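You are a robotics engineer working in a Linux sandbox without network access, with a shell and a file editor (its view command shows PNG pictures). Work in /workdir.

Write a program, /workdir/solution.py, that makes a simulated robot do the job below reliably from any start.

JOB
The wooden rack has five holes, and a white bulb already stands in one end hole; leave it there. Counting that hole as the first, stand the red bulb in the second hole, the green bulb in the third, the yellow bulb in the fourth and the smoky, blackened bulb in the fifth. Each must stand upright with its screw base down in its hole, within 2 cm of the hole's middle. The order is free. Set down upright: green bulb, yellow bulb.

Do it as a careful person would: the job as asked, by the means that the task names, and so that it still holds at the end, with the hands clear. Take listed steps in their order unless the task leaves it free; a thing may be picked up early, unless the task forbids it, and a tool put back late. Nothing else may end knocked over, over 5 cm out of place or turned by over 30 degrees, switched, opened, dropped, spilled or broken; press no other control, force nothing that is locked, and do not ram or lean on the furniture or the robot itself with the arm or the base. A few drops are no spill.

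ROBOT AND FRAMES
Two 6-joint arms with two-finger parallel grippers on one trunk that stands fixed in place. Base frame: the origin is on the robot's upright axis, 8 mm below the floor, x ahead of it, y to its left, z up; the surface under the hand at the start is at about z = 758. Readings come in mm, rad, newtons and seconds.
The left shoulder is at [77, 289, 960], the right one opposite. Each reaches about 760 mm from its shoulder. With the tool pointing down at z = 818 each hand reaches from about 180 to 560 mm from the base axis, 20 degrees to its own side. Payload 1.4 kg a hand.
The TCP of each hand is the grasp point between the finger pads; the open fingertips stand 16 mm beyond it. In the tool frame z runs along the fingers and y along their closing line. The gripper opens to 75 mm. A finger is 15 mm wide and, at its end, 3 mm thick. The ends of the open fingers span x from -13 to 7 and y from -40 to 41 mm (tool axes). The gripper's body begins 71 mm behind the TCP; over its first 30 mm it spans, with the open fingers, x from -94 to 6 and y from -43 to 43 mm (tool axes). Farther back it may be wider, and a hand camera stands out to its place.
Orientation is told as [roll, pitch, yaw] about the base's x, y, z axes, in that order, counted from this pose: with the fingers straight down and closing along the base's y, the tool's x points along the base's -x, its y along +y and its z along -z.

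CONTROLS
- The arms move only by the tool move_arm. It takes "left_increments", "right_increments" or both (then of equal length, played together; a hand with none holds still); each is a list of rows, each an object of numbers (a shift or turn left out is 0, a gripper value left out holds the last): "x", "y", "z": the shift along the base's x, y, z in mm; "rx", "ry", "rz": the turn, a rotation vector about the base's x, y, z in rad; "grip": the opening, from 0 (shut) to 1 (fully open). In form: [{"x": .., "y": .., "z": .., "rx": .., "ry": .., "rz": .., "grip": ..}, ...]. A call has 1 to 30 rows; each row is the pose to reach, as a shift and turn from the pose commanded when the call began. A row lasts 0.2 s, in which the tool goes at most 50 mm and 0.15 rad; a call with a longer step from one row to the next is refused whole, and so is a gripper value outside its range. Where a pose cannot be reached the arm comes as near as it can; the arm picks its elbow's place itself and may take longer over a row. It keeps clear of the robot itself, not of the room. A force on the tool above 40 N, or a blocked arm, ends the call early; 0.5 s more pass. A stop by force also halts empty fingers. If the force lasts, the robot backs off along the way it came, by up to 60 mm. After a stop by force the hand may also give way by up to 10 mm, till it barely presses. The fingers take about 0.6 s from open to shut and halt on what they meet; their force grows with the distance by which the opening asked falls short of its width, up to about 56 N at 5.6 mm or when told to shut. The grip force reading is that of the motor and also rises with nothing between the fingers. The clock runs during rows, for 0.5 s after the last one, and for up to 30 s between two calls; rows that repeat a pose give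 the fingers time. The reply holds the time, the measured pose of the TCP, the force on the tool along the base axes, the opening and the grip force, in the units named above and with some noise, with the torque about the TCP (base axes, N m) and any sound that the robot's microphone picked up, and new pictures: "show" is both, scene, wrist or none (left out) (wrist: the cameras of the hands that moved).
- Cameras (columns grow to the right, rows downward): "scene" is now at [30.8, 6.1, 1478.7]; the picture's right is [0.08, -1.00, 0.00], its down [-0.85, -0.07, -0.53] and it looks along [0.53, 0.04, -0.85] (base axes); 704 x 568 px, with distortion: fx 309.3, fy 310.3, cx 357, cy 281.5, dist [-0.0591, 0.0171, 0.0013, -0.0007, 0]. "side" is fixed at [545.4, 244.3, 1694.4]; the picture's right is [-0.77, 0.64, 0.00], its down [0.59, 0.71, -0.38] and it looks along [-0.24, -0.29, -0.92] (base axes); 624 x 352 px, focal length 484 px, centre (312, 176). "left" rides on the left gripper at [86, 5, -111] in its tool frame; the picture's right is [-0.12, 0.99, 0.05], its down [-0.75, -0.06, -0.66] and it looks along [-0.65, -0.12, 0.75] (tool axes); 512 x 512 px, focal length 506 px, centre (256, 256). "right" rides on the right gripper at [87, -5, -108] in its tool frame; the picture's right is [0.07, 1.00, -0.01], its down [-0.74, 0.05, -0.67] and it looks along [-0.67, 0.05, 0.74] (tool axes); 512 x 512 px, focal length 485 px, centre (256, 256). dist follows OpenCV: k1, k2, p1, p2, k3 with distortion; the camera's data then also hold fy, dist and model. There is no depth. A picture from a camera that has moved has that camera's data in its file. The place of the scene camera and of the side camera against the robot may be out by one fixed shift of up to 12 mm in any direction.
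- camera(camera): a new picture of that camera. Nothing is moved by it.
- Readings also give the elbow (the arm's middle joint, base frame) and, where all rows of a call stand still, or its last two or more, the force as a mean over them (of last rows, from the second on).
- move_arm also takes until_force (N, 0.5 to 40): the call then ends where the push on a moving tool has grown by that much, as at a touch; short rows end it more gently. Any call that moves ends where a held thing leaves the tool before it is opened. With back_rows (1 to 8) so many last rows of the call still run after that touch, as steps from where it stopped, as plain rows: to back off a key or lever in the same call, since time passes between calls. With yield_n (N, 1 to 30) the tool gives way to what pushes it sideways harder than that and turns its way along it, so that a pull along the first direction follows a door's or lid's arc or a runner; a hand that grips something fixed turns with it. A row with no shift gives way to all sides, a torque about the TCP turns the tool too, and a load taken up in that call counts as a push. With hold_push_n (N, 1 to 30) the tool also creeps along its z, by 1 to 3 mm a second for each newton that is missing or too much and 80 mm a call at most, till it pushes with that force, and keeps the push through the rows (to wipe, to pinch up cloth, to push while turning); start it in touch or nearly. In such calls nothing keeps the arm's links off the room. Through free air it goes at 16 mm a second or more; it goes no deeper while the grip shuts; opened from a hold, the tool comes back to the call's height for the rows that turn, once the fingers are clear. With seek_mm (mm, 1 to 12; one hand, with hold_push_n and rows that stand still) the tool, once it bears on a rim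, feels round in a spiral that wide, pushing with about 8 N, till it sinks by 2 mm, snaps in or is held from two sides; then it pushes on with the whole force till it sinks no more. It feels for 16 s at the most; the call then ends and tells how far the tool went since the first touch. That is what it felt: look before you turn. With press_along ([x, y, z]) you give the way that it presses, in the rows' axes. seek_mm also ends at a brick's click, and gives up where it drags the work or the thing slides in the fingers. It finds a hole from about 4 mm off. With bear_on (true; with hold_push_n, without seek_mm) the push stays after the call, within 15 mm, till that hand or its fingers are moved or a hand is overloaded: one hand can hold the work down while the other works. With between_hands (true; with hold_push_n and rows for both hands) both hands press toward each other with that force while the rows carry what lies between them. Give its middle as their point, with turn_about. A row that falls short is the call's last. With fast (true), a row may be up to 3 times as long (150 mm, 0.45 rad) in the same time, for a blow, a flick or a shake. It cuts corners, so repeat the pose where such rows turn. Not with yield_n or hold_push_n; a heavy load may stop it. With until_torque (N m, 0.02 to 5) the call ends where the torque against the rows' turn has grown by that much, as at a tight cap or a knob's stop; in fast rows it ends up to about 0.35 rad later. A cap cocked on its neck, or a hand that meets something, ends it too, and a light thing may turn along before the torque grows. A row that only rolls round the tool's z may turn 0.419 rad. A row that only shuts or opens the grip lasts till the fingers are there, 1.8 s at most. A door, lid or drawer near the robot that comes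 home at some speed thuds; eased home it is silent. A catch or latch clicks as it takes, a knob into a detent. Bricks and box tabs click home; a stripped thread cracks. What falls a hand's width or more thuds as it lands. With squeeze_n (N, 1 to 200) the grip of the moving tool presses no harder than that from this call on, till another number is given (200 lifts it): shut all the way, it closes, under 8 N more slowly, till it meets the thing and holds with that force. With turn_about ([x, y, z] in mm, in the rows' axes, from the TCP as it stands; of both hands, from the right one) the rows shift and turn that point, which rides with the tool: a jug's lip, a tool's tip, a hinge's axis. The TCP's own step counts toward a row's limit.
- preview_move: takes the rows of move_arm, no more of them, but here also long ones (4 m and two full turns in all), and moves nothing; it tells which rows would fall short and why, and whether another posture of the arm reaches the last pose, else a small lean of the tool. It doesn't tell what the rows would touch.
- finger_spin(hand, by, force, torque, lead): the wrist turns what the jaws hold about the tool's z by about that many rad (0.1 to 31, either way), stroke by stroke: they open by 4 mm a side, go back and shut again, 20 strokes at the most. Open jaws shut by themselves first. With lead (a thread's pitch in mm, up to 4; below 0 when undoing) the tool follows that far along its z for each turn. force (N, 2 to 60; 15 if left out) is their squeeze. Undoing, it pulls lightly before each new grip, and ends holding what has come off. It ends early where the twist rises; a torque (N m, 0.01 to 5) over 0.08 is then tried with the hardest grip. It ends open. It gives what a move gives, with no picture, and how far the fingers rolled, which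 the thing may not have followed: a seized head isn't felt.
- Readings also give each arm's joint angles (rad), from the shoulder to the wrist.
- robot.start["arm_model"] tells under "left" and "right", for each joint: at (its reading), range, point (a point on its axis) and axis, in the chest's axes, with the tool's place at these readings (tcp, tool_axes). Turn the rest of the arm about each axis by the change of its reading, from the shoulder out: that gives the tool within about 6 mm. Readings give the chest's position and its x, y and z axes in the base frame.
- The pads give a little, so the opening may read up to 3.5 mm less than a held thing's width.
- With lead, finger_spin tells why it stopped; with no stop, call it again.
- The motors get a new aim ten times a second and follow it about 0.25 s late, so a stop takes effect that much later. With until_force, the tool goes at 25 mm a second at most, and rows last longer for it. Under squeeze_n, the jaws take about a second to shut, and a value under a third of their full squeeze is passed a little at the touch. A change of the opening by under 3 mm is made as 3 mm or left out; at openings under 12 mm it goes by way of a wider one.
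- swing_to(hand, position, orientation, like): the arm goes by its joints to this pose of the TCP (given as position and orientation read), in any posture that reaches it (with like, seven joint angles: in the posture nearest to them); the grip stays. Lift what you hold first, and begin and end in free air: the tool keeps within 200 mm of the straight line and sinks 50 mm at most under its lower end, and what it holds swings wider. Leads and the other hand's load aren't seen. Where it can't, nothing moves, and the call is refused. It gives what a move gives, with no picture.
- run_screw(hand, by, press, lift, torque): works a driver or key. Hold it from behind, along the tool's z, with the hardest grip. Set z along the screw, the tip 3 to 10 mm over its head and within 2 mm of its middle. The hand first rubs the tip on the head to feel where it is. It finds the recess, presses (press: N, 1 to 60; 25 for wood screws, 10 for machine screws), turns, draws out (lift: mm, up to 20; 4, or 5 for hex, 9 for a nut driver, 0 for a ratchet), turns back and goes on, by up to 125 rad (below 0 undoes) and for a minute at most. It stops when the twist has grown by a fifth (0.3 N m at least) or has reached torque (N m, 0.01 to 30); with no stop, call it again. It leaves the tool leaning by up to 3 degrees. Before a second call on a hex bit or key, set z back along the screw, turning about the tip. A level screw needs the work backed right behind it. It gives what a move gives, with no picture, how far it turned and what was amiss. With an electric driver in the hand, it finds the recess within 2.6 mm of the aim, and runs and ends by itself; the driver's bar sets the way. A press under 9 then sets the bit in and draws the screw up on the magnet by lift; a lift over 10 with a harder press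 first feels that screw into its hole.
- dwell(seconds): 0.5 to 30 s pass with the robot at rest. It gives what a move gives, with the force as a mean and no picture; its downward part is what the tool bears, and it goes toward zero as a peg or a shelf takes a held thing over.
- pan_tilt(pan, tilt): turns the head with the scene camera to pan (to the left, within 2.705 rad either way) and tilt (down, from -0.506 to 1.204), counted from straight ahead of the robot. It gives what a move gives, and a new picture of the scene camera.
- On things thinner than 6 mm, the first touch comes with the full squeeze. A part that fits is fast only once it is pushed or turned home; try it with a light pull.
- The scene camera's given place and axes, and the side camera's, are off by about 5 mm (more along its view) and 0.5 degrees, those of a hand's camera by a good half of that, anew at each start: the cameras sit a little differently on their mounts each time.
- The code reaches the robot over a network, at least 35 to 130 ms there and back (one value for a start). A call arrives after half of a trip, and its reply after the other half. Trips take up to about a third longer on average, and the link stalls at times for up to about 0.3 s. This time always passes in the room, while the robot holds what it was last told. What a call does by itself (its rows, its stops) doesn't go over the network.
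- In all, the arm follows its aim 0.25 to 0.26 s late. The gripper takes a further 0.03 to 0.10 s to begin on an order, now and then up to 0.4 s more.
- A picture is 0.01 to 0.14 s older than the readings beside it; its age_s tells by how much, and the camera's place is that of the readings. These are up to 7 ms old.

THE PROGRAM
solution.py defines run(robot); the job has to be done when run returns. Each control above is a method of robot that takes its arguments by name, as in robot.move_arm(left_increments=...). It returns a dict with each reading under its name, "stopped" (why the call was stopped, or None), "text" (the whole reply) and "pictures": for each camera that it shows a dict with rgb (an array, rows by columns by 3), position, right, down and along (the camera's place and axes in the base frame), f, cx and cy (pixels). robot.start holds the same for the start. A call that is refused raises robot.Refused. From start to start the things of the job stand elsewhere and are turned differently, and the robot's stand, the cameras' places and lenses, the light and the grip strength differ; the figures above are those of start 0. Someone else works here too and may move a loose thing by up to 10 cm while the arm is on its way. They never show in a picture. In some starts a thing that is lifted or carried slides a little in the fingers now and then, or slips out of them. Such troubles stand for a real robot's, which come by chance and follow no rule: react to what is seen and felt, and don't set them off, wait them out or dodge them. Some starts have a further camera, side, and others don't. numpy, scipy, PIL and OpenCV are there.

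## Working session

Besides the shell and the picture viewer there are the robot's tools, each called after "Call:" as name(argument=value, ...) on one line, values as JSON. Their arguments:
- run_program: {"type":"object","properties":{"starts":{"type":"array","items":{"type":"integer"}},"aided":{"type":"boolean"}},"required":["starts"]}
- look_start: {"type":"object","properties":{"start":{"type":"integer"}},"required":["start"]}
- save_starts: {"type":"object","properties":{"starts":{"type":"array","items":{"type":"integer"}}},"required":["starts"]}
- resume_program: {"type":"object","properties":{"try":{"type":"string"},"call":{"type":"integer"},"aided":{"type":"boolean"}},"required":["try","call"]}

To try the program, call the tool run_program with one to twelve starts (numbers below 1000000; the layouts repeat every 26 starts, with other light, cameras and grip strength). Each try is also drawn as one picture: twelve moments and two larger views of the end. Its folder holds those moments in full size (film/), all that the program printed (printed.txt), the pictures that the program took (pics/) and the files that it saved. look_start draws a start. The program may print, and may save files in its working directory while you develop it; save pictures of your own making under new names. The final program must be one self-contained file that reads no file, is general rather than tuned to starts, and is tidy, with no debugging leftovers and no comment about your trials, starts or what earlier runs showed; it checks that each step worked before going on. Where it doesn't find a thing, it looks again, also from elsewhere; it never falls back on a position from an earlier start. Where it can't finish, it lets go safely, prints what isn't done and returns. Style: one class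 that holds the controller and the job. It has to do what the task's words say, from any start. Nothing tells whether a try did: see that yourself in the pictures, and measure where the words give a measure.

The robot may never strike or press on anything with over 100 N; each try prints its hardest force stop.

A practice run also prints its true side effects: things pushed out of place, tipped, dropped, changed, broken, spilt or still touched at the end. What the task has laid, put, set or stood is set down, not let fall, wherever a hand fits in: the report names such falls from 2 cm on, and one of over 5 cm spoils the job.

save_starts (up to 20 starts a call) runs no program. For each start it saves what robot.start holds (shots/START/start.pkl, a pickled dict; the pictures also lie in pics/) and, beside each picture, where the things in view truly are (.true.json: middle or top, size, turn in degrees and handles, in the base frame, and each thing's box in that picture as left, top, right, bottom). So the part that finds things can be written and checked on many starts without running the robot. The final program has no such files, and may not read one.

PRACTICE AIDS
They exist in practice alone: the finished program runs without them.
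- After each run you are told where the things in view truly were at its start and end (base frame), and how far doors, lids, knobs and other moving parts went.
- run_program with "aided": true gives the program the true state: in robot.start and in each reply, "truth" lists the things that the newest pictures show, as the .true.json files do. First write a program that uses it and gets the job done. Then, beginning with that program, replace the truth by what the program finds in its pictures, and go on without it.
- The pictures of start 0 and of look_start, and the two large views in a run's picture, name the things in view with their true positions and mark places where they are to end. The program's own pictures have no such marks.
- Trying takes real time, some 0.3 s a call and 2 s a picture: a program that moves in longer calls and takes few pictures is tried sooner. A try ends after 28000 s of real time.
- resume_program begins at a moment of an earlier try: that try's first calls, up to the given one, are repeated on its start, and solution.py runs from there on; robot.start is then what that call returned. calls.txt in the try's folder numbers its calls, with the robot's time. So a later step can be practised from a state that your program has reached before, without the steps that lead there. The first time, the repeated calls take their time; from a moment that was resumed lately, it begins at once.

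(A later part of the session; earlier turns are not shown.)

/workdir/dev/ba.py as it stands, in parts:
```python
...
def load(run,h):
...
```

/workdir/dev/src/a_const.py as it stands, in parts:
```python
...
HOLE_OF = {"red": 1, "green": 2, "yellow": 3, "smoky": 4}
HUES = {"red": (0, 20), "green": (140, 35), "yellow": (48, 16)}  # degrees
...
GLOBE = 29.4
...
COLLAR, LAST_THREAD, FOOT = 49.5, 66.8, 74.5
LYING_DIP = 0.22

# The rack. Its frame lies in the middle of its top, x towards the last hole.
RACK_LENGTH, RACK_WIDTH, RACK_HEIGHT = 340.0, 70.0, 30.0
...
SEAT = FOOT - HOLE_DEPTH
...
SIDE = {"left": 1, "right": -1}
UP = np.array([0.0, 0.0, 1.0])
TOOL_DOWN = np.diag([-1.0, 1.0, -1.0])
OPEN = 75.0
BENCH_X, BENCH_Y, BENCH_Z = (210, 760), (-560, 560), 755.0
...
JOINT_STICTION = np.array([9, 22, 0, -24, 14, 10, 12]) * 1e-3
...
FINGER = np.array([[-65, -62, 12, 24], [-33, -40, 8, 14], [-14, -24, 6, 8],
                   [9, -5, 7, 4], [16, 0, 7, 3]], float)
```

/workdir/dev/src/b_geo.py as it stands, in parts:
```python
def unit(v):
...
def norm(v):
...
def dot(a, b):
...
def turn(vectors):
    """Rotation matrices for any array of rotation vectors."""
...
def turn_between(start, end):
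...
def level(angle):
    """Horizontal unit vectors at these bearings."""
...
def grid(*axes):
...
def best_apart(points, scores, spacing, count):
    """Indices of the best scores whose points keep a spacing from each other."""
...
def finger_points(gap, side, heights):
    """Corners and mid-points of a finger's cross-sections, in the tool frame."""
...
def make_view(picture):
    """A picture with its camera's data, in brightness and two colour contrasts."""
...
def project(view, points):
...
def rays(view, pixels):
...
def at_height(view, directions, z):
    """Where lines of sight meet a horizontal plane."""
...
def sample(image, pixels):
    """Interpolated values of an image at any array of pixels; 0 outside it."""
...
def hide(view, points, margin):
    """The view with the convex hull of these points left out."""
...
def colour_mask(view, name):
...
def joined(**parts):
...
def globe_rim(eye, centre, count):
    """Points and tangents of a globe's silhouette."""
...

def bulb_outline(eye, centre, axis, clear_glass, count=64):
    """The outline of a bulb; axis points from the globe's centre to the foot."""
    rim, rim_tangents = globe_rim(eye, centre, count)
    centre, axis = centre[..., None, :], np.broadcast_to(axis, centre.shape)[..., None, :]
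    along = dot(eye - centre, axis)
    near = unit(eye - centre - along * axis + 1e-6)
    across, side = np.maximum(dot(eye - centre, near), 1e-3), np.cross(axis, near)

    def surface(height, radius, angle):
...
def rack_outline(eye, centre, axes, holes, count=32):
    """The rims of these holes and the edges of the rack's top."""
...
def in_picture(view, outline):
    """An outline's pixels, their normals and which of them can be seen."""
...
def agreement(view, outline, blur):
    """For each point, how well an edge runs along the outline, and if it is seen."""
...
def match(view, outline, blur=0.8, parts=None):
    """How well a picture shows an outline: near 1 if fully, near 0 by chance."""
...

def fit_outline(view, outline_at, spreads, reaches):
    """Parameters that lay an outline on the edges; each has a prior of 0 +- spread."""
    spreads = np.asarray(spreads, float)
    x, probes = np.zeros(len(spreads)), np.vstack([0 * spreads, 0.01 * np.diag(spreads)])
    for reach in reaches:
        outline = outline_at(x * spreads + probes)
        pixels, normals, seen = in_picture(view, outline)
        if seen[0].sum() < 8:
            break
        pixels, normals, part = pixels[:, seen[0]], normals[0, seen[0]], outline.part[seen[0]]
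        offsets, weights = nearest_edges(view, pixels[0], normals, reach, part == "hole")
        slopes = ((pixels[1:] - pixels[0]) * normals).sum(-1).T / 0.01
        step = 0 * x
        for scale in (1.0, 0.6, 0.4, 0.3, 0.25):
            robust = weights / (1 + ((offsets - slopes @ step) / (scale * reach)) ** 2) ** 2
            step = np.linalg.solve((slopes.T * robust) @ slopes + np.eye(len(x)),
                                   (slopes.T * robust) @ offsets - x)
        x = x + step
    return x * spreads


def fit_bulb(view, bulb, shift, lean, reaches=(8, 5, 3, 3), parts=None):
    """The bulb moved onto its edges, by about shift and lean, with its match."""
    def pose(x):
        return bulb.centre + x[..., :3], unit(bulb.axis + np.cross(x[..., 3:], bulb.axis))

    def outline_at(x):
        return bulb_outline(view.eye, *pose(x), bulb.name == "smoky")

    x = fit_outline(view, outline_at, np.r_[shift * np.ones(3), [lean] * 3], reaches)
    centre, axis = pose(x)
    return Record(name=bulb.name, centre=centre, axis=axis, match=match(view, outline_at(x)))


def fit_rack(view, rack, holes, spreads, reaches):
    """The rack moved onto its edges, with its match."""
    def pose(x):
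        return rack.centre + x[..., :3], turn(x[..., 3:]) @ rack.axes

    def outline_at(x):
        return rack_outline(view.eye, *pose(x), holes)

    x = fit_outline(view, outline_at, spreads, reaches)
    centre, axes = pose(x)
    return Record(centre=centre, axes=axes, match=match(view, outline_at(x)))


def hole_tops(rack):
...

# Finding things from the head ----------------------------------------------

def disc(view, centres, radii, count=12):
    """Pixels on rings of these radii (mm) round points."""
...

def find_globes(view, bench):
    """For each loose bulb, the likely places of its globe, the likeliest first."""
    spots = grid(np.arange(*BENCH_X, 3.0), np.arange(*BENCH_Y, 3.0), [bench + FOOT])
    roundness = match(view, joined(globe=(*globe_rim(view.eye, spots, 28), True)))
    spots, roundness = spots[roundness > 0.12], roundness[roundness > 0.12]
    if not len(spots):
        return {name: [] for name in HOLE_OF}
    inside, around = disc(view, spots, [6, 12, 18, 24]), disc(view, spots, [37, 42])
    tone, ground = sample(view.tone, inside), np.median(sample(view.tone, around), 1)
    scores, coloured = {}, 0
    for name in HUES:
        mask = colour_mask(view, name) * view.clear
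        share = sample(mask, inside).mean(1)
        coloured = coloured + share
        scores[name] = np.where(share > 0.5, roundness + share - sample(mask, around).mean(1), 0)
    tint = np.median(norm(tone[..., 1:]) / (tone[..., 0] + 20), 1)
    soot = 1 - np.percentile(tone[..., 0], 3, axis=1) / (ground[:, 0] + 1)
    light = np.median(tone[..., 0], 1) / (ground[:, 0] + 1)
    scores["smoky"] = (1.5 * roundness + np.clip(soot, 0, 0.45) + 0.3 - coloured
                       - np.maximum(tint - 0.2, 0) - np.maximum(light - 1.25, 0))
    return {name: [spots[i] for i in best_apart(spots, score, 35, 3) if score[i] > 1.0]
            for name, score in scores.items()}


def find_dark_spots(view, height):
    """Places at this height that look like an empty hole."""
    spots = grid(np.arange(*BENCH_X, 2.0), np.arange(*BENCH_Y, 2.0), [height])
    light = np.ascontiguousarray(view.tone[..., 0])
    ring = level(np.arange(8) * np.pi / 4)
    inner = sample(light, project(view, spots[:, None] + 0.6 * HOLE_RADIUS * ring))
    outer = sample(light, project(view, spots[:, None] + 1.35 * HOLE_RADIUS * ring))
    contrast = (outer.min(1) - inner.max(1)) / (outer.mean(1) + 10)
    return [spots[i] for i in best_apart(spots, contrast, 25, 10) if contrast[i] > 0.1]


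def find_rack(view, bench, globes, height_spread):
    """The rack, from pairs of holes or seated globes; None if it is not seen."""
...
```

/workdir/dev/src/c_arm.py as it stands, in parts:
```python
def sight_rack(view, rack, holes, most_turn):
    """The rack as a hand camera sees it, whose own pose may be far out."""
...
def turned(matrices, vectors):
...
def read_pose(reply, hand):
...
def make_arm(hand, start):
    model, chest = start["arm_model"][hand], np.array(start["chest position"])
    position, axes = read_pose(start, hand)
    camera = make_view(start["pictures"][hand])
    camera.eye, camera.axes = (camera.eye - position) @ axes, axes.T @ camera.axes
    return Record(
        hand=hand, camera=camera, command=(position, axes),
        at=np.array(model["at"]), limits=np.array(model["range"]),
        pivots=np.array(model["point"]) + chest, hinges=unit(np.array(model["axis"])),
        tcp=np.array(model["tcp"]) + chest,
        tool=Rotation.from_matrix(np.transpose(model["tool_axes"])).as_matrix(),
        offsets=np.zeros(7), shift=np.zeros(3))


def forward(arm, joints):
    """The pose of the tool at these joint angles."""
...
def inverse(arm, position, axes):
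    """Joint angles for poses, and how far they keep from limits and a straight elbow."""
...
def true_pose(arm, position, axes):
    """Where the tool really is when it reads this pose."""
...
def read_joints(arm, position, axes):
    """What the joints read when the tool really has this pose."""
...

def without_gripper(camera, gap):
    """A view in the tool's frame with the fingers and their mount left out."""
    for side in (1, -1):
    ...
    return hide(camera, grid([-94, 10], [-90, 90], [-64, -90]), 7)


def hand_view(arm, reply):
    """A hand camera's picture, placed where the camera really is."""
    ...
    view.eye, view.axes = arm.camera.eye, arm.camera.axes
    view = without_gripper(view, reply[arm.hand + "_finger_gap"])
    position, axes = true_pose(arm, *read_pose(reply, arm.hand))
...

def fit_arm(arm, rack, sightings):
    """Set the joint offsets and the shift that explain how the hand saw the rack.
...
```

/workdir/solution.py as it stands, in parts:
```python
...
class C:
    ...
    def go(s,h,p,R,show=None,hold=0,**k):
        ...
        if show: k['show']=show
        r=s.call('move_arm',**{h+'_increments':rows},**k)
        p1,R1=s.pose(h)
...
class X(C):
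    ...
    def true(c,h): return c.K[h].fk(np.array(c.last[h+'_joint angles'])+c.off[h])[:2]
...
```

View /workdir/dev/m0.png

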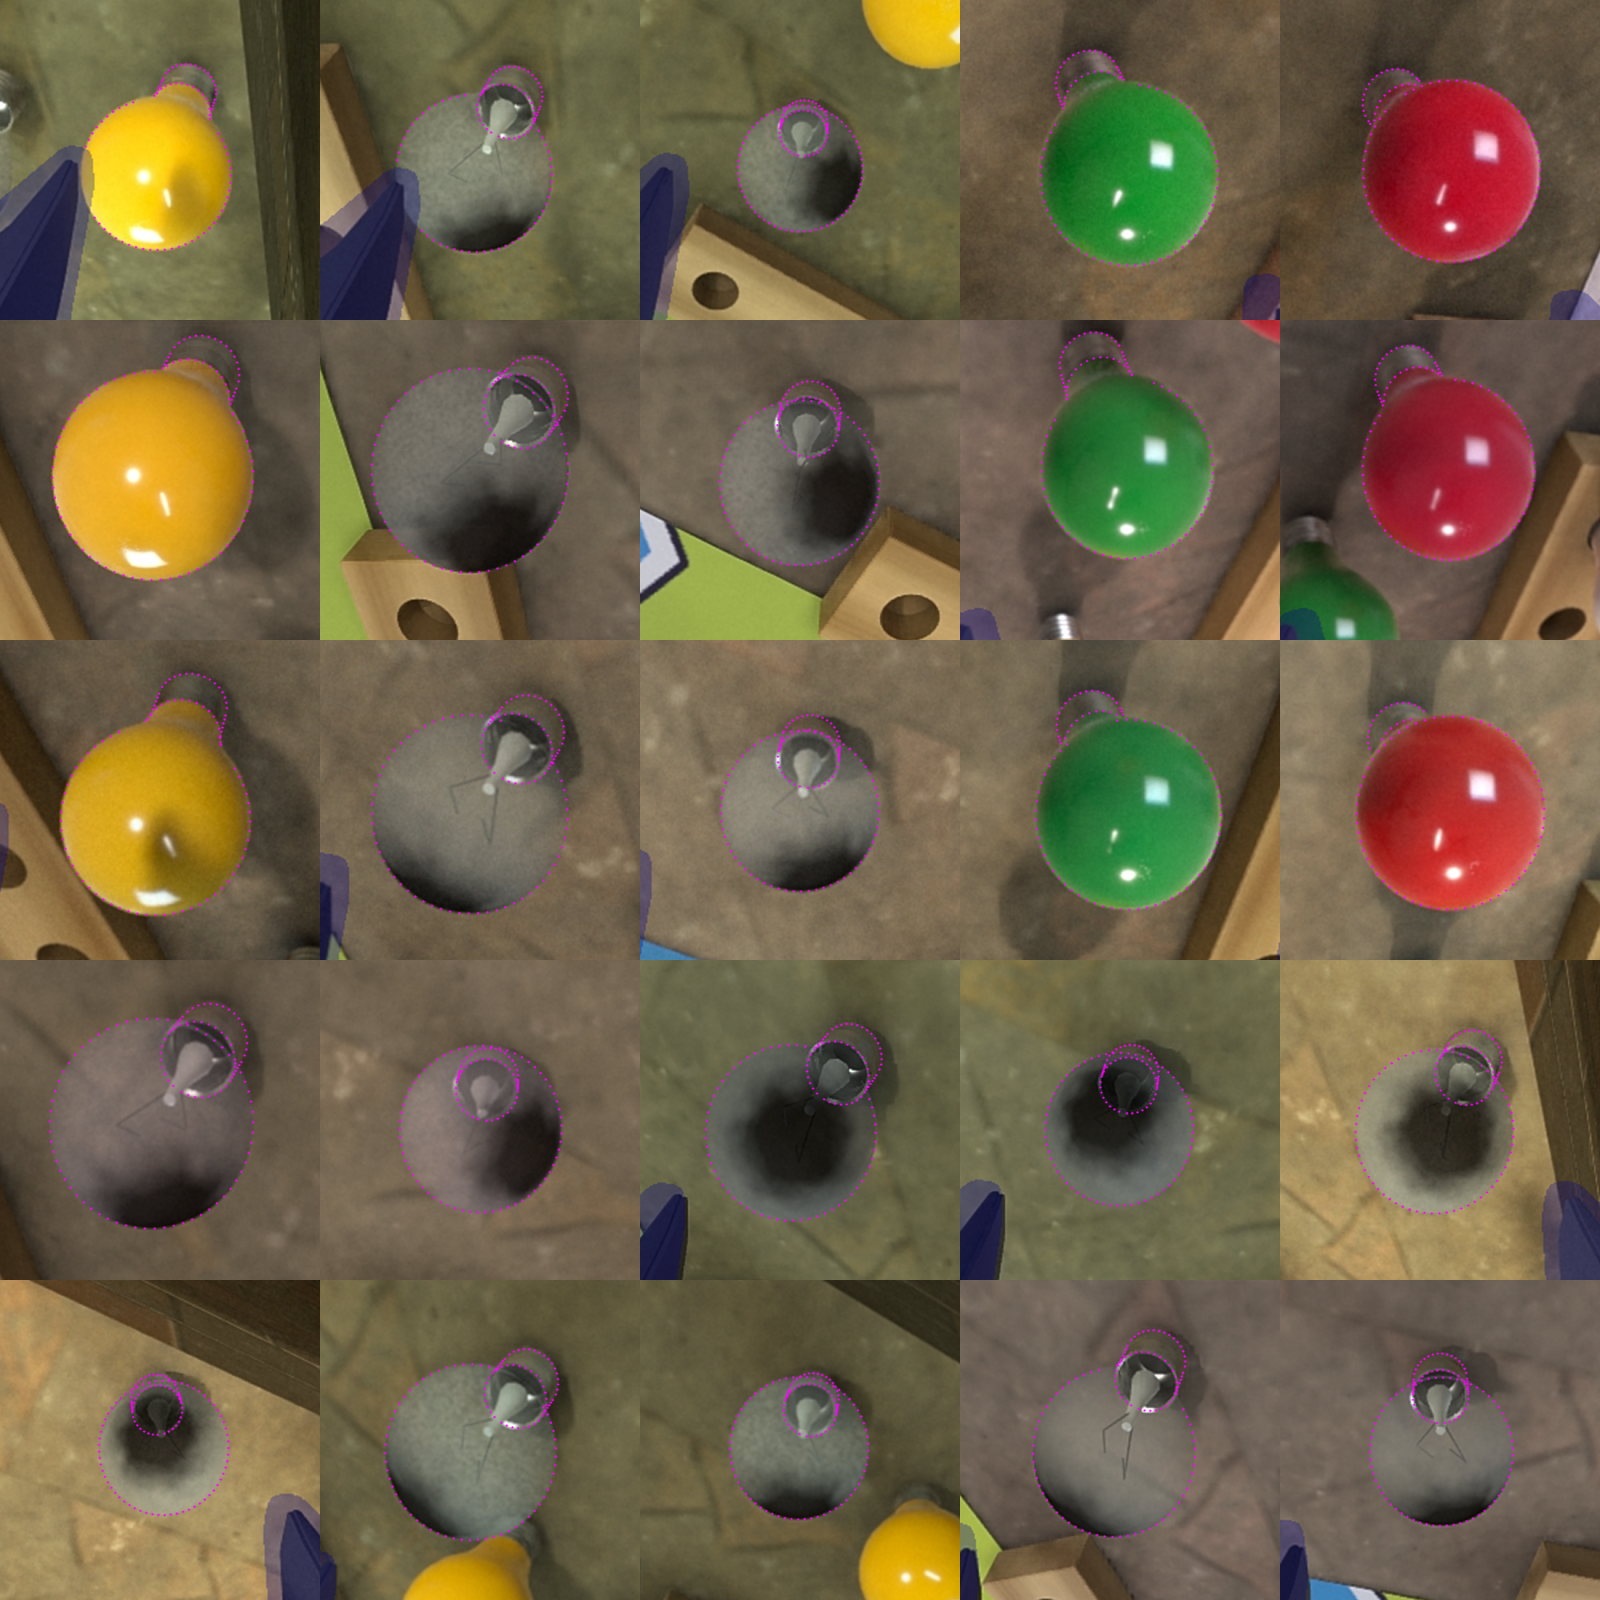

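```bash
cd /workdir && python - <<'EOF'
s=open('dev/src/b_geo.py').read()
i=s.index('def fit_bulb'); j=s.index('def fit_rack')
s=s[:i]+'''def fit_globe(view, centre):
    """The centre of the globe that lies near this one."""
    return centre + fit_outline(view, lambda x: globe_outline(view.eye, centre + x, 64),
                                [5, 5, 5], reaches_at(view, centre, [3.5, 2, 1]))


def fit_bulb(view, name, centre, axes):
    """The bulb with this globe and about one of these axes, laid on its edges."""
    def outline(centres, directions):
        return bulb_outline(view.eye, centres, directions, name == "smoky")

    def pose(x):
        return centre + x[..., :3], unit(axis + np.cross(x[..., 3:], axis))

    values, _ = agreement(view, outline(centre + 0 * axes, axes), blur_at(view, centre, 0.7))
    axis = axes[values.sum(-1).argmax()]
    centre, axis = pose(fit_outline(view, lambda x: outline(*pose(x)), [3, 3, 3] + [0.05] * 3,
                                    reaches_at(view, centre, [2, 1.3, 0.8, 0.8])))
    return Record(name=name, centre=centre, axis=axis, match=match(view, outline(centre, axis)))


'''+s[j:]
s=s.replace('''def bulb_outline(''','''def globe_outline(eye, centre, count=28):
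    return joined(globe=(*globe_rim(eye, centre, count), True))


def bulb_outline(''')
s=s.replace('''def fit_outline(''','''def reaches_at(view, point, lengths):
    """Search ranges in pixels for these lengths at a point."""
    return np.maximum(np.round(np.array(lengths) * view.focal[0] / norm(point - view.eye)), 2)


def blur_at(view, point, length):
    return max(round(length * view.focal[0] / norm(point - view.eye), 1), 0.8)


def fit_outline(''')
i=s.index('def find_globes'); j=s.index('def find_dark_spots')
s=s[:i]+'''def find_globes(view, spots):
    """For each loose bulb, the spots that look like its globe, the likeliest first."""
    roundness = match(view, globe_outline(view.eye, spots), blur_at(view, spots.mean(0), 1.1))
    roundest = np.argsort(roundness)[-4000:]
    spots, roundness = spots[roundest], roundness[roundest]
    inside, around = disc(view, spots, [6, 12, 18, 24]), disc(view, spots, [37, 42])

    def share(mask, pixels):
        return (sample(mask * view.clear, pixels).mean(1)
                / np.maximum(sample(view.clear, pixels).mean(1), 0.4))

    scores, coloured = {}, 0
    for name in HUES:
        mask = colour_mask(view, name)
        filled = share(mask, inside)
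        coloured = coloured + filled
        scores[name] = np.where(filled > 0.5, roundness + filled - share(mask, around), 0)
    tone, ground = sample(view.tone, inside), np.median(sample(view.tone, around), 1)
    tint = np.median(norm(tone[..., 1:]) / (tone[..., 0] + 20), 1)
    soot = 1 - np.percentile(tone[..., 0], 3, axis=1) / (ground[:, 0] + 1)
    light = np.median(tone[..., 0], 1) / (ground[:, 0] + 1)
    scores["smoky"] = (1.5 * roundness + np.clip(soot, 0, 0.45) + 0.3 - coloured
                       - np.maximum(tint - 0.2, 0) - np.clip(light - 1.25, 0, 0.5))
    return {name: [spots[i] for i in best_apart(spots, score, 35, 3) if score[i] > 1.0]
            for name, score in scores.items()}


'''+s[j:]
s=s.replace('''match(view, joined(globe=(
                *globe_rim(view.eye, hole_tops(rack) + SEAT * UP, 28), True)), 1.2)''','''match(view, globe_outline(view.eye, hole_tops(rack) + SEAT * UP), 1.2)''')
s=s.replace("# Finding things from the head ----------------------------------------------","# Finding things ------------------------------------------------------------")
open('dev/src/b_geo.py','w').write(s)
s=open('dev/src/a_const.py').read()
s=s.replace("LYING_DIP = 0.22\n","LYING_DIP = 0.22\nBALLS = np.array([[0, GLOBE], [25, 20], [45, 15], [62, 16]])  # that enclose it\n")
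s+='''
# How the job is done.
GRIP = np.array([-3.0, 0.0, -5.0])  # where the globe's centre is held (tool axes)
SQUEEZE = 30.0
STANDOFF = 55.0  # along the tool, before a grip and after a release
TRAVEL_HEIGHT = 185.0  # of an empty hand over the bench
CARRY_HEIGHT = RACK_HEIGHT + FOOT + 22  # of a carried globe over the bench
PARKED = np.array([250.0, 470.0, 1020.0])
'''
open('dev/src/a_const.py','w').write(s)
EOF
cat > dev/src/d_job.py <<'EOF'


# Grips ---------------------------------------------------------------------

def standing(name, centre):
    return Record(name=name, centre=centre, axis=-UP)


def ball_centres(bulb):
    return bulb.centre + np.outer(BALLS[:, 0], bulb.axis)


def without_bulb(view, bulb, margin):
    """The view with a bulb, grown by a margin in mm, left out."""
    ring = level(np.arange(24) * np.pi / 12)
    ring = ring @ tipping(UP, unit(bulb.centre - view.eye)).T
    rims = ball_centres(bulb)[:, None] + (BALLS[:, 1, None, None] + margin) * ring
    for pair in zip(rims, rims[1:]):
        view = hide(view, np.vstack(pair), 2)
    return view


def tipping(start, end):
    """The least rotations that take unit vectors into others."""
    hinge = np.cross(start, end)
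    return turn(unit(hinge) * np.arctan2(norm(hinge)[..., None], dot(start, end)))


def holding(centre, axes, back=0.0):
    """The pose that holds a globe at this centre, drawn back along the tool."""
    return centre - turned(axes, GRIP + [0, 0, back]), axes


def gripper_points(arm, gap):
    """Points on the fingers, the gripper's body and its camera, in the tool frame."""
    heights = np.linspace(FINGER[0, 0], FINGER[-1, 0], 8)
    return np.vstack([finger_points(gap, 1, heights), finger_points(gap, -1, heights),
                      grid([-94, -44, 6], [-55, -20, 20, 55], [-71]),
                      arm.camera.eye + grid([-25, 25], [-25, 25], [15])])


def leaning(arm, point, tilt, yaw):
    """Tool axes that point down, turned by yaw and tilted away from the shoulder."""
    hinge = unit(np.cross(point - arm.pivots[0], UP))
    return turn(tilt * hinge) @ turn(yaw * UP) @ TOOL_DOWN


def poses_between(arm, start, end, step):
    """Poses on the straight way; a long turn goes the way that the wrist can."""
    first, last = inverse(arm, *start)[0], inverse(arm, *end)[0]
    if abs(last[-1] - first[-1]) > 2.4:
        middle = (start[0] + end[0]) / 2, forward(arm, (first + last) / 2)[1]
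        legs = [(start, middle), (middle, end)]
    else:
        legs = [(start, end)]
    poses = []
    for (origin, frame), (goal, goal_frame) in legs:
        spin = turn_between(frame, goal_frame)
        count = int(max(norm(goal - origin) / step, norm(spin) / 0.11)) + 1
        poses += [(origin + share * (goal - origin), turn(share * spin) @ frame)
                  for share in np.arange(1, count + 1) / count]
    return poses


def way_through(arm, waypoints, step):
    poses = [pose for start, end in zip(waypoints, waypoints[1:])
             for pose in poses_between(arm, start, end, step)]
    return tuple(np.array(column) for column in zip(*poses))


def foot_visibility(arm, holds):
    """How well the hand camera sees a held bulb's foot and what is under it, up to 1."""
    camera = arm.camera
    to_globe, to_screw = GRIP - camera.eye, unit(GRIP + COLLAR * holds - camera.eye)
    beside_globe = norm(np.cross(to_screw, to_globe)) - GLOBE
    pixels = project(camera, GRIP + (FOOT + 12) * holds)
    inside = np.minimum(pixels, camera.clear.shape[0] - pixels).min(-1)
    return np.minimum(np.minimum((beside_globe + 5) / 8, (inside - 15) / 60), 1)


class BulbJob:
    """The controller and the job. A step that fails raises RuntimeError."""

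    def __init__(self, robot):
        self.robot = robot
        self.reply = robot.start
        self.arms = [make_arm(hand, robot.start) for hand in SIDE]
        self.bench = BENCH_Z
        self.rack = None
        self.bulbs = {}

    # Moving ----------------------------------------------------------------

    def pose(self, arm):
        return true_pose(arm, *read_pose(self.reply, arm.hand))

    def send(self, arm, rows, show=False, **options):
        try:
            self.reply = self.robot.move_arm(**{arm.hand + "_increments": rows},
                                             show="wrist" if show else "none", **options)
        except self.robot.Refused as refusal:
            raise RuntimeError(f"a move was refused: {refusal}") from refusal
        if self.reply["stopped"]:
            arm.command = read_pose(self.reply, arm.hand)
            raise RuntimeError(f"the {arm.hand} arm stopped: {self.reply['stopped']}")

    def play(self, arm, joints, show=False):
        """Run through joint readings, one to a row."""
        for first in range(0, len(joints), 30):
            positions, axes = forward(arm, joints[first:first + 30])
            steps = np.hstack([positions - arm.command[0], turn_between(arm.command[1], axes)])
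            self.send(arm, [dict(zip(("x", "y", "z", "rx", "ry", "rz"), row))
                            for row in steps.tolist()], show and first + 30 >= len(joints))
            arm.command = positions[-1], axes[-1]

    def move(self, arm, *waypoints, step=30.0, settle=True, show=False):
        """Go through poses. To settle, a fading shake frees the joints from their friction."""
        way = way_through(arm, [true_pose(arm, *arm.command), *waypoints], step)
        joints = read_joints(arm, *way)
        if settle:
            shake = np.linspace(1, 0, 10) * (-1) ** np.arange(10)
            joints = np.vstack([joints, joints[-1] + np.outer(shake, JOINT_STICTION)])
        self.play(arm, joints, show)
        if settle:
            arm.command = read_pose(self.reply, arm.hand)

    def look_from(self, arm, *waypoints, **manner):
        self.move(arm, *waypoints, show=True, **manner)
        return hand_view(arm, self.reply)

    def above(self, pose):
        """The pose raised to the height where an empty hand travels."""
        position, axes = pose
        way = unit(UP - axes[..., 2])
        rise = np.maximum(self.bench + TRAVEL_HEIGHT - position[..., 2:], 0)
        return position + way * rise / way[..., 2:], axes

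    def park(self, arm):
        place, here = PARKED * [1, SIDE[arm.hand], 1], self.pose(arm)
        if norm(here[0] - place) > 40:
            self.move(arm, self.above(here), (place, TOOL_DOWN), step=40)

    def clearance(self, points, without):
        """How far points keep from the bench, the rack and all bulbs but one."""
        local = (points - self.rack.centre + RACK_HEIGHT / 2 * UP) @ self.rack.axes
        outside = np.abs(local) - np.array([RACK_LENGTH, RACK_WIDTH, RACK_HEIGHT]) / 2
        room = np.minimum(points[..., 2] - self.bench, outside.max(-1))
        for bulb in self.bulbs.values():
            if bulb.name != without:
                for centre, radius in zip(ball_centres(bulb), BALLS[:, 1]):
                    room = np.minimum(room, norm(points - centre) - radius)
        return room

    # Looking ---------------------------------------------------------------

    def seats(self):
        return hole_tops(self.rack) + SEAT * UP

    def empty_holes(self):
        return [index for index, seat in enumerate(self.seats())
                if all(norm(bulb.centre - seat) > 15 for bulb in self.bulbs.values())]

    def survey(self):
        for arm in self.arms:
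            self.park(arm)
        self.reply = self.robot.pan_tilt(pan=0.0, tilt=1.0)
        view = make_view(self.reply["pictures"]["scene"])
        spots = grid(np.arange(*BENCH_X, 3.0), np.arange(*BENCH_Y, 3.0), [FOOT])
        rack = find_rack(view, self.bench, find_globes(view, spots + self.bench * UP),
                         30 if self.rack is None else 0.01)
        if rack is None:
            raise RuntimeError("the rack is not in sight")
        self.rack, self.bench = rack, rack.centre[2] - RACK_HEIGHT
        self.bulbs = {"white": standing("white", self.seats()[0])}
        view = without_bulb(view, self.bulbs["white"], 0)
        for name, places in find_globes(view, spots + self.bench * UP).items():
            if places:
                self.bulbs[name] = standing(name, places[0])
                high = at_height(view, places[0] - view.eye, self.seats()[0, 2])
                if norm(self.seats() - high).min() < 10:
                    self.bulbs[name].centre = self.seats()[norm(self.seats() - high).argmin()]

    def viewpoint(self, arm, point, axes, distance):
        """A pose at travel height or above that shows a point ahead of the fingers."""
        sight = turned(axes, unit(np.array([0, 0, 45.0]) - arm.camera.eye)
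                       + rays(arm.camera, arm.camera.middle * [1, 0.6]))
        start, sight = point - turned(axes, arm.camera.eye), unit(sight)
        least = (self.bench + TRAVEL_HEIGHT - start[..., 2:]) / np.maximum(-sight[..., 2:], 0.1)
        return start - sight * np.maximum(distance, least), axes

    def overlook(self, arm, point, tilt, yaw, distance):
        """The viewpoint with about this tilt that the arm reaches."""
        for extra in np.arange(0, 0.7, 0.05):
            axes = leaning(arm, point, tilt + extra, -SIDE[arm.hand] * yaw)
            pose = self.viewpoint(arm, point, axes, distance)
            if inverse(arm, *pose)[1] > 0.15:
                return pose
        raise RuntimeError(f"the {arm.hand} hand cannot look there")

    def calibrate(self, arm):
        """Find the arm's joint errors from several views of the rack."""
        holes, sightings = self.empty_holes(), []
        middle = hole_tops(self.rack)[holes].mean(0)
        for tilt, yaw, distance in ((0.1, 0, 380), (0.45, 0.5, 300), (0.15, 1.5, 330), (0.5, 1.3, 260)):
            view = self.look_from(arm, self.overlook(arm, middle, tilt, yaw, distance))
            found = sight_rack(view, self.rack, holes, 0.15 if sightings else 0.35)
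            if found is not None:
                position, axes = self.pose(arm)
                sightings.append((inverse(arm, *read_pose(self.reply, arm.hand))[0],
                                  (found.centre - position) @ axes, axes.T @ found.axes))
                misses = fit_arm(arm, self.rack, sightings)
        if len(sightings) < 3 or misses.max() > 14:
            arm.offsets, arm.shift = 0 * arm.offsets, 0 * arm.shift
            raise RuntimeError(f"the {arm.hand} hand's views of the rack disagree")
        arm.calibrated = True
        note("cal", arm.hand, misses, np.degrees(arm.offsets), arm.shift)

    def find_loose(self, view, bulb, spread):
        """A loose bulb in a hand's picture, within a spread of where it was."""
        shifts = np.arange(-spread, spread + 1, 2.5)
        heights = (self.bench + np.arange(GLOBE, 110, 9) - bulb.centre[2] if spread > 30
                   else [-4, 0, 4])
        for other in self.bulbs.values():
            if other.name == "white":
                view = without_bulb(view, other, 3)
        found = []
        for spot in find_globes(view, bulb.centre + grid(shifts, shifts, heights))[bulb.name]:
            centre = fit_globe(view, spot)
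            if centre[2] > self.bench + FOOT - 12:
                axes = -UP[None]
            else:
                bearing, dip = grid(np.arange(0, 2 * np.pi, 0.05), np.arange(-0.3, 0.8, 0.065)).T
                axes = np.cos(dip)[:, None] * level(bearing) - np.outer(np.sin(dip), UP)
            found.append(fit_bulb(view, bulb.name, centre, axes))
        best = max(found, key=lambda item: item.match, default=None)
        note("loose", bulb.name, [(f.centre - bulb.centre, f.axis * 57.3, f.match) for f in found])
        if best is None or best.match < 0.4:
            raise RuntimeError(f"the {bulb.name} bulb is not where it was")
        return best

    def find_held(self, arm, view):
        """The held bulb in its hand's picture; keeps how it lies in the fingers."""
        position, axes = self.pose(arm)
        shifts, leans = np.arange(-12, 12.1, 1.5), np.arange(-0.3, 0.31, 0.025)
        spots = position + (arm.load.centre + grid(shifts, [-3, -1.5, 0, 1.5, 3], shifts)) @ axes.T
        centre = fit_globe(view, spots[match(view, globe_outline(view.eye, spots, 64), 2.5).argmax()])
        bulb = fit_bulb(view, arm.load.name, centre,
                        turn(grid(leans, leans, [0])) @ axes @ arm.load.axis)
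        note("held", (bulb.centre - position) @ axes, bulb.axis @ axes * 57.3, "lean", bulb.axis[:2] * 57.3, bulb.match)
        if bulb.match < 0.3:
            raise RuntimeError(f"the {bulb.name} bulb is not seen in the hand")
        arm.load = Record(name=bulb.name, centre=(bulb.centre - position) @ axes,
                          axis=bulb.axis @ axes)
        return bulb

    def find_rack_near(self, view, rack, held, spread):
        """The rack in a hand's picture, past the held bulb."""
        holes, shifts = self.empty_holes(), np.arange(-spread, spread + 1, 1.5)
        view = without_bulb(view, held, 0.5)
        for bulb in self.bulbs.values():
            view = without_bulb(view, bulb, 4)
        centres = rack.centre + grid(shifts, shifts, [-4, 0, 4])
        values, _ = agreement(view, rack_outline(view.eye, centres, rack.axes, holes), 2.0)
        guess = Record(centre=centres[values.sum(-1).argmax()], axes=rack.axes)
        found = fit_rack(view, guess, holes, [3, 3, 3, 0.01, 0.01, 0.015], (8, 5, 3, 3))
        note("rack", found.centre - rack.centre, np.degrees(turn_between(rack.axes, found.axes)), found.match)
        sketch(view, held, found, holes)
        if found.match < 0.15:
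            raise RuntimeError("the rack is not where it was")
        return found

    # Planning --------------------------------------------------------------

    def merit(self, arm, bulb, axes):
        """How good it is to take or leave a bulb with these tool axes; below 0 won't do."""
        grip, back = holding(bulb.centre, axes), holding(bulb.centre, axes, STANDOFF)
        lifted = grip[0] + (self.bench + CARRY_HEIGHT - bulb.centre[2]) * UP, axes
        room = np.min([joint_room(arm, *pose) for pose in (grip, lifted, self.above(back))], 0)
        points = gripper_points(arm, OPEN) - GRIP
        points = np.vstack([points - [0, 0, back] for back in (0, STANDOFF)])
        clear = np.zeros_like(room)
        clear[room > 0] = self.clearance(
            bulb.centre + points @ np.swapaxes(axes[room > 0], -1, -2), bulb.name).min(-1)
        return np.minimum(np.minimum((room - 0.03) / 0.3, (clear - 3) / 15), 1)

    def plan(self, bulb, goal, holds, worth):
        """The best arm and tool axes to take a bulb and to leave it at the goal.

        holds are the bulb's possible axes in the tool frame; worth(arm) rates them.
        """
        spins, best = np.radians(np.arange(0, 360, 7.5)), Record(score=-np.inf)
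        upright = tipping(holds @ TOOL_DOWN.T, -UP) @ TOOL_DOWN
        upright = turn(np.outer(spins, UP)) @ upright[:, None]
        take, leave = tipping(-UP, bulb.axis) @ upright, tipping(-UP, goal.axis) @ upright
        for arm in self.arms:
            merits = np.broadcast_arrays(self.merit(arm, bulb, take)[:, :, None],
                                         self.merit(arm, goal, leave)[:, None],
                                         worth(arm)[:, None, None])
            rolls = [inverse(arm, *holding(end.centre, axes))[0][..., -1]
                     for end, axes in ((bulb, take), (goal, leave))]
            effort = (0.1 * np.abs(rolls[0][:, :, None] - rolls[1][:, None])
                      + norm(bulb.centre + goal.centre - 2 * arm.pivots[0]) / 2000)
            worst = np.min(merits, 0)
            scores = np.where(worst > 0, worst + np.sum(merits, 0) - effort, -np.inf)
            hold, first, second = np.unravel_index(scores.argmax(), scores.shape)
            if scores.max() > best.score:
                best = Record(score=scores.max(), arm=arm, take=take[hold, first],
                              leave=leave[hold, second], goal=goal,
                              info=(holds[hold] * 57.3, np.degrees(spins[[first, second]]), [m[hold, first, second] for m in merits]))
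        return best

    def plan_insertion(self, bulb):
        holds = unit(grid(np.arange(-0.1, 0.61, 0.1), np.arange(-0.6, 0.61, 0.1), [1]))
        goal = standing(bulb.name, self.seats()[HOLE_OF[bulb.name]])
        plan = self.plan(bulb, goal, holds,
                         lambda arm: foot_visibility(arm, holds) - 1.2 * holds[:, 1] ** 2)
        note("plan", bulb.name, plan.score, plan.arm.hand, plan.info)
        return plan

    # Handling --------------------------------------------------------------

    def pick(self, arm, bulb, axes):
        """Come down on a bulb, looking on the way, and grip its globe."""
        back = holding(bulb.centre, axes, STANDOFF)
        view = self.look_from(arm, self.above(self.pose(arm)), self.viewpoint(arm, bulb.centre, axes, 0))
        bulb = self.find_loose(view, bulb, 120)
        back = holding(bulb.centre, axes, STANDOFF)
        bulb = self.find_loose(self.look_from(arm, self.above(back), back, step=20), bulb, 15)
        self.move(arm, holding(bulb.centre, axes, STANDOFF - 15), settle=False)
        for _ in range(4):
            bulb = self.find_loose(self.look_from(arm, holding(bulb.centre, axes), step=10), bulb, 8)
            position, frame = self.pose(arm)
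            arm.load = Record(name=bulb.name, centre=(bulb.centre - position) @ frame,
                              axis=bulb.axis @ frame)
            note("at grip", arm.load.centre - GRIP)
            if (np.abs(arm.load.centre - GRIP) < [3, 1.5, 3.5]).all():
                break
        self.send(arm, [{"grip": 0.0}], squeeze_n=SQUEEZE)
        del self.bulbs[bulb.name]
        self.check_grip(arm)

    def check_grip(self, arm):
        if not 2 * GLOBE - 9 < self.reply[arm.hand + "_finger_gap"] < 2 * GLOBE + 4:
            raise RuntimeError(f"the {arm.hand} hand does not hold its bulb")

    def carrying(self, arm, foot, axes, axis=-UP):
        """The pose near these tool axes that gives the held bulb this foot and axis."""
        axes = tipping(axes @ arm.load.axis, axis) @ axes
        return foot - turned(axes, arm.load.centre + FOOT * arm.load.axis), axes

    def carry(self, arm, goal, axes):
        """Lift the bulb and take it over the goal, low and round what is in the way."""
        def over(centre, frame, height):
            return np.r_[centre[:2], self.bench + height] - frame @ arm.load.centre, frame

        position, start_axes = self.pose(arm)
        start = position + start_axes @ arm.load.centre
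        points = np.vstack([gripper_points(arm, 2 * GLOBE), ball_centres(arm.load)])
        radii = np.r_[np.zeros(len(points) - len(BALLS)), BALLS[:, 1]]
        aside = unit(np.cross(goal - start, UP))
        frames = way_through(arm, [(position, start_axes), holding(goal, axes)], 10)[1]
        ways, scores = [], []
        for share, detour, rise in grid([0.25, 0.5, 0.75], np.arange(-120, 121, 30), [0, 40, 85]):
            via = start + share * (goal - start) + detour * aside
            way = [over(start, start_axes, CARRY_HEIGHT + rise),
                   over(via, frames[int(share * len(frames))], CARRY_HEIGHT + rise),
                   over(goal, axes, CARRY_HEIGHT + rise), over(goal, axes, CARRY_HEIGHT)]
            places, turns = way_through(arm, way, 12)
            clear = self.clearance(places[:, None] + points @ np.swapaxes(turns, 1, 2), None) - radii
            ways.append(way)
            scores.append(min(clear.min(), 20) + 100 * min(joint_room(arm, places, turns).min(), 0.05)
                          - abs(detour) / 40 - rise / 15)
        note("carry", max(scores), grid([0.25, 0.5, 0.75], np.arange(-120, 121, 30), [0, 40, 85])[np.argmax(scores)])
        way = ways[int(np.argmax(scores))]
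        self.move(arm, way[0], step=12)
        self.check_grip(arm)
        view = self.look_from(arm, *way[1:], step=22)
        self.check_grip(arm)
        return view
EOF
python - <<'EOF'
s=open('/workdir/dev/src/c_arm.py').read()
s=s.replace("shift=np.zeros(3))","shift=np.zeros(3), calibrated=False, load=None)")
s=s.replace('''def without_gripper''','''def joint_room(arm, position, axes):
    """How far the joints keep from their limits, both as they are and as they read."""
    as_read = forward(arm, read_joints(arm, position, axes))
    return np.minimum(inverse(arm, position - arm.shift, axes)[1], inverse(arm, *as_read)[1])


def without_gripper''')
open('/workdir/dev/src/c_arm.py','w').write(s)
EOF
cat > dev/dbg.py <<'EOF'


# ---- development only ----
import pickle, time, traceback
np.set_printoptions(suppress=True, precision=1, linewidth=220, legacy="1.25")
LOG, TRUTH, SK = [], {}, [0]
TN = {'red': 'red bulb', 'green': 'green bulb', 'yellow': 'yellow bulb', 'smoky': 'blackened bulb', 'white': 'white bulb'}
def fmt(a):
    if isinstance(a, float): return '%.2f' % a
    if isinstance(a, (list, tuple)): return '(' + ' '.join(map(fmt, a)) + ')'
    return str(a)
def note(*a):
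    with open('notes.txt', 'a') as f: print('#%d' % (len(LOG) - 1), *map(fmt, a), file=f)
def sketch(view, bulb=None, rack=None, holes=()):
    im = (view.rgb[..., ::-1] * (0.8 + 0.2 * view.clear[..., None])).astype(np.uint8).copy()
    full = Record(**{**vars(view), 'clear': np.ones_like(view.clear)})
    for v, o, col in ((full, bulb and bulb_outline(view.eye, bulb.centre, bulb.axis, bulb.name == 'smoky'), (255, 0, 255)), (view, rack and rack_outline(view.eye, rack.centre, rack.axes, holes), (255, 255, 0))):
        if o:
            p, n, s = in_picture(v, o)
            for q in p[s]: cv2.circle(im, tuple(np.round(q * 8).astype(int)), 6, col, -1, cv2.LINE_AA, 3)
    cv2.imwrite('sk%03d.png' % (len(LOG) - 1), im)
class Spy:
    def __init__(s, robot):
        s.r, s.start, s.Refused = robot, robot.start, robot.Refused; LOG.append(('start', {}, robot.start)); s.see(robot.start)
    def see(s, r):
        for t in r.get('truth', []):
            o = TRUTH.get(t['name'])
            if o and 'centre' in t and ('bulb' in t['name']) and norm(np.array(o['centre']) - t['centre']) > 6 and min(norm(np.array(r.get(h + '_position', [0, 0, 0])) - t['centre']) + (r.get(h + '_finger_gap', 0) > 65) * 99 for h in SIDE) > 60:
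                note('TRUTH moved', t['name'], o['centre'], t['centre'], t.get('tilt'))
            TRUTH[t['name']] = t
    def __getattr__(s, name):
        def f(**k):
            r = getattr(s.r, name)(**k); LOG.append((name, k, r)); s.see(r)
            if r.get('stopped') or r.get('sound'): note('STOP/SOUND', r.get('stopped'), r.get('sound'))
            return r
        return f
def wrapped(main):
    def run(robot):
        try: main(Spy(robot))
        except Exception: print(traceback.format_exc()); note(traceback.format_exc())
        finally: pickle.dump(LOG, open('log.pkl', 'wb'))
    return run
EOF
cat > dev/x1.py <<'EOF'
def main(robot):
    J = BulbJob(robot); J.survey()
    for arm in J.arms: J.calibrate(arm); J.park(arm)
    for name in ('red', 'green', 'yellow', 'smoky'):
        J.survey(); bulb = J.bulbs[name]; plan = J.plan_insertion(bulb); arm = plan.arm
        J.pick(arm, bulb, plan.take)
        view = J.carry(arm, plan.goal.centre, plan.leave)
        rack = J.rack
        for h, sp in ((10, 20), (6, 6), (None, 4)):
            held = J.find_held(arm, view); rack = J.find_rack_near(view, rack, held, sp); hole = hole_tops(rack)[HOLE_OF[name]]
            note('foot', held.centre + FOOT * held.axis - hole, 'true tilt', TRUTH[TN[name]]['tilt'])
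            if h: view = J.look_from(arm, J.carrying(arm, hole + h * UP, plan.leave), step=6)
        def foot():
            p, R = J.pose(arm); return p + R @ (arm.load.centre + FOOT * arm.load.axis) - hole
        view = J.look_from(arm, J.carrying(arm, hole - 14 * UP, plan.leave), step=3, settle=False)
        note('down', foot(), J.reply[arm.hand + '_contact_force'])
        for k in range(4):
            if foot()[2] < -6: break
            t = np.arange(30) / 30; r = np.interp(k + t, [0, 2, 4], [3, 9, 1])
            P = hole - 14 * UP + r[:, None] * level(t * 2 * np.pi * 4)
            p, R = J.carrying(arm, P, plan.leave); J.play(arm, read_joints(arm, p, np.array([R] * 30)))
            note('spiral', foot(), J.reply[arm.hand + '_contact_force'], TRUTH[TN[name]]['centre'], TRUTH[TN[name]]['tilt'])
        if foot()[2] > -6: return
        hole[:2] += foot()[:2]
        view = J.look_from(arm, J.carrying(arm, hole - 27 * UP, plan.leave), step=4)
        note('seat', foot(), J.reply[arm.hand + '_contact_force'], TRUTH[TN[name]]['centre'], TRUTH[TN[name]]['tilt'])
        J.send(arm, [{'grip': 1.0}]); p, R = J.pose(arm)
        J.look_from(arm, (p - STANDOFF * R[:, 2], R), step=10); note('left', TRUTH[TN[name]]['centre'], TRUTH[TN[name]]['tilt'])
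    J.survey()
run = wrapped(main)
EOF
cat dev/src/*.py dev/dbg.py dev/x1.py > solution.py
cat >> dev/lib.py <<'EOF'
def fmt(a):
    if isinstance(a, float): return '%.2f' % a
    if isinstance(a, (list, tuple)): return '(' + ' '.join(map(fmt, a)) + ')'
    return str(a)
def note(*a): print(*map(fmt,a))
def sketch(*a): pass
EOF
cat > dev/t_plan.py <<'EOF'
from lib import *
for s in range(13):
    d=pickle.load(open(f'shots/{s}/start.pkl','rb')); import json; T={}
    for f in glob.glob(f'shots/{s}/pics/*.true.json'):
        j=json.load(open(f))
        for t in (j if isinstance(j,list) else j['things']): T[t['name']]=t
    if any(n not in T for n in list(TN.values())+['wooden bulb rack']): print(s,'missing'); continue
    J=BulbJob(Record(start=d)); c=np.array(T['wooden bulb rack']['centre'])+[0,0,15.]; u=unit((c-T['white bulb']['centre'])*[1,1,0]); J.rack=Record(centre=c,axes=np.column_stack([u,np.cross(UP,u),UP])); J.bench=c[2]-30
    J.bulbs={n:standing(n,np.array(T[TN[n]]['centre'])+[0,0,22.5]) for n in TN}; t0=time.time()
    for n in HOLE_OF:
        print(s,end=' '); p=J.plan_insertion(J.bulbs[n]); J.bulbs[n]=p.goal
print(time.time()-t0)
EOF
python dev/t_plan.py
```

```text
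0 plan red 3.15 left ([ 11.  -11.   55.1] [285.  262.5] (1.00 1.00 0.76))
0 plan green 3.16 right ([10.8 16.2 53.9] [105.   82.5] (1.00 1.00 0.84))
0 plan yellow 3.28 right ([ 11.  -11.   55.1] [307.5 300. ] (1.00 1.00 0.87))
0 plan smoky 3.34 right ([ 11.  -11.   55.1] [292.5 285. ] (1.00 1.00 0.87))
1 plan red 3.15 left ([ 24.7 -14.8  49.5] [285.  277.5] (1.00 1.00 0.83))
1 plan green 3.26 right ([24.7 14.8 49.5] [75.  67.5] (1.00 1.00 0.92))
1 plan yellow 3.42 right ([20.9 10.5 52.3] [97.5 90. ] (1.00 1.00 0.96))
1 plan smoky 3.48 right ([21.2  5.3 53. ] [60.  67.5] (1.00 1.00 0.99))
2 plan red 3.61 left ([16.5 -0.  54.9] [315. 300.] (1.00 1.00 1.00))
2 plan green 3.55 left ([21.3 -0.  53.2] [307.5 300. ] (1.00 1.00 1.00))
2 plan yellow 3.49 right ([29.5 -0.  49.1] [90.  82.5] (1.00 1.00 1.00))
2 plan smoky 3.54 right ([29.5 -0.  49.1] [60.  82.5] (1.00 1.00 1.00))
3 plan red 3.57 left ([21.3 -0.  53.2] [315.  292.5] (1.00 1.00 1.00))
3 plan green 3.52 left ([21.2 -5.3 53. ] [285.  292.5] (1.00 1.00 0.99))
3 plan yellow 3.52 right ([21.3 -0.  53.2] [82.5 67.5] (1.00 1.00 1.00))
3 plan smoky 3.60 right ([16.5 -0.  54.9] [67.5 67.5] (1.00 1.00 1.00))
4 plan red 3.60 left ([21.3 -0.  53.2] [315. 300.] (1.00 1.00 1.00))
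4 plan green 3.50 left ([21.2 -5.3 53. ] [300. 300.] (1.00 1.00 0.99))
4 plan yellow 3.37 left ([ 25.2 -10.1  50.4] [285. 300.] (1.00 0.99 0.96))
4 plan smoky 3.46 right ([20.9 10.5 52.3] [60. 75.] (1.00 1.00 0.96))
5 plan red 3.52 left ([29.4 -4.9 49. ] [285.  277.5] (1.00 1.00 0.99))
5 plan green 3.15 right ([15.8 15.8 52.7] [82.5 67.5] (1.00 1.00 0.84))
5 plan yellow 3.24 right ([15.8 15.8 52.7] [82.5 67.5] (1.00 1.00 0.84))
5 plan smoky 3.31 right ([15.8 15.8 52.7] [ 90. 105.] (1.00 1.00 0.84))
6 plan red 3.16 left ([ 24.1 -19.3  48.3] [292.5 277.5] (1.00 0.93 0.86))
6 plan green 3.10 right ([24.1 19.3 48.3] [112.5 105. ] (1.00 0.93 0.86))
6 plan yellow 3.37 right ([20.9 10.5 52.3] [75.  67.5] (1.00 0.95 0.96))
6 plan smoky 3.46 right ([20.9 10.5 52.3] [75.  67.5] (1.00 1.00 0.96))
7 plan red 3.18 left ([ 15.8 -15.8  52.7] [262.5 255. ] (1.00 1.00 0.83))
7 plan green 3.09 left ([ 15.4 -20.5  51.3] [240.  247.5] (1.00 0.90 0.84))
7 plan yellow 3.00 right ([ 10.5 -20.9  52.3] [307.5 307.5] (1.00 0.91 0.80))
7 plan smoky 3.11 right ([ 10.8 -16.2  53.9] [292.5 307.5] (1.00 1.00 0.81))
8 plan red 3.47 left ([21.2 -5.3 53. ] [300. 285.] (1.00 1.00 0.99))
8 plan green 3.44 left ([ 20.9 -10.5  52.3] [285.  292.5] (1.00 1.00 0.96))
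8 plan yellow 3.30 left ([ 24.7 -14.8  49.5] [277.5 292.5] (1.00 1.00 0.92))
8 plan smoky 3.34 right ([16.2 10.8 53.9] [82.5 90. ] (1.00 1.00 0.92))
9 plan red 3.36 left ([ 15.8 -15.8  52.7] [262.5 247.5] (1.00 1.00 0.91))
9 plan green 3.34 left ([ 15.8 -15.8  52.7] [270.  262.5] (1.00 1.00 0.91))
9 plan yellow 3.47 right ([29.5 -0.  49.1] [67.5 60. ] (1.00 1.00 1.00))
9 plan smoky 3.57 right ([21.3 -0.  53.2] [60. 60.] (1.00 1.00 1.00))
10 plan red 3.59 left ([21.2 -5.3 53. ] [315.  277.5] (1.00 1.00 0.99))
10 plan green 3.49 left ([21.2 -5.3 53. ] [300. 300.] (1.00 1.00 0.99))
10 plan yellow 3.30 left ([ 20.5 -15.4  51.3] [277.5 285. ] (1.00 1.00 0.91))
10 plan smoky 3.43 right ([20.9 10.5 52.3] [67.5 75. ] (1.00 1.00 0.96))
11 plan red 3.49 left ([29.4 -4.9 49. ] [300.  277.5] (1.00 1.00 0.99))
11 plan green 3.47 right ([21.2  5.3 53. ] [90.  67.5] (1.00 1.00 0.99))
11 plan yellow 3.60 right ([21.3 -0.  53.2] [60. 60.] (1.00 1.00 1.00))
11 plan smoky 3.56 right ([21.3 -0.  53.2] [67.5 67.5] (1.00 1.00 1.00))
12 plan red 3.50 left ([25.5 -5.1 51. ] [315. 285.] (1.00 1.00 0.99))
12 plan green 3.36 left ([ 20.5 -15.4  51.3] [262.5 270. ] (1.00 1.00 0.91))
12 plan yellow 3.11 left ([ 24.1 -19.3  48.3] [277.5 285. ] (1.00 0.93 0.86))
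12 plan smoky 2.48 right ([  5.3 -21.2  53. ] [292.5 285. ] (1.00 0.95 0.49))
2.4616544246673584
```

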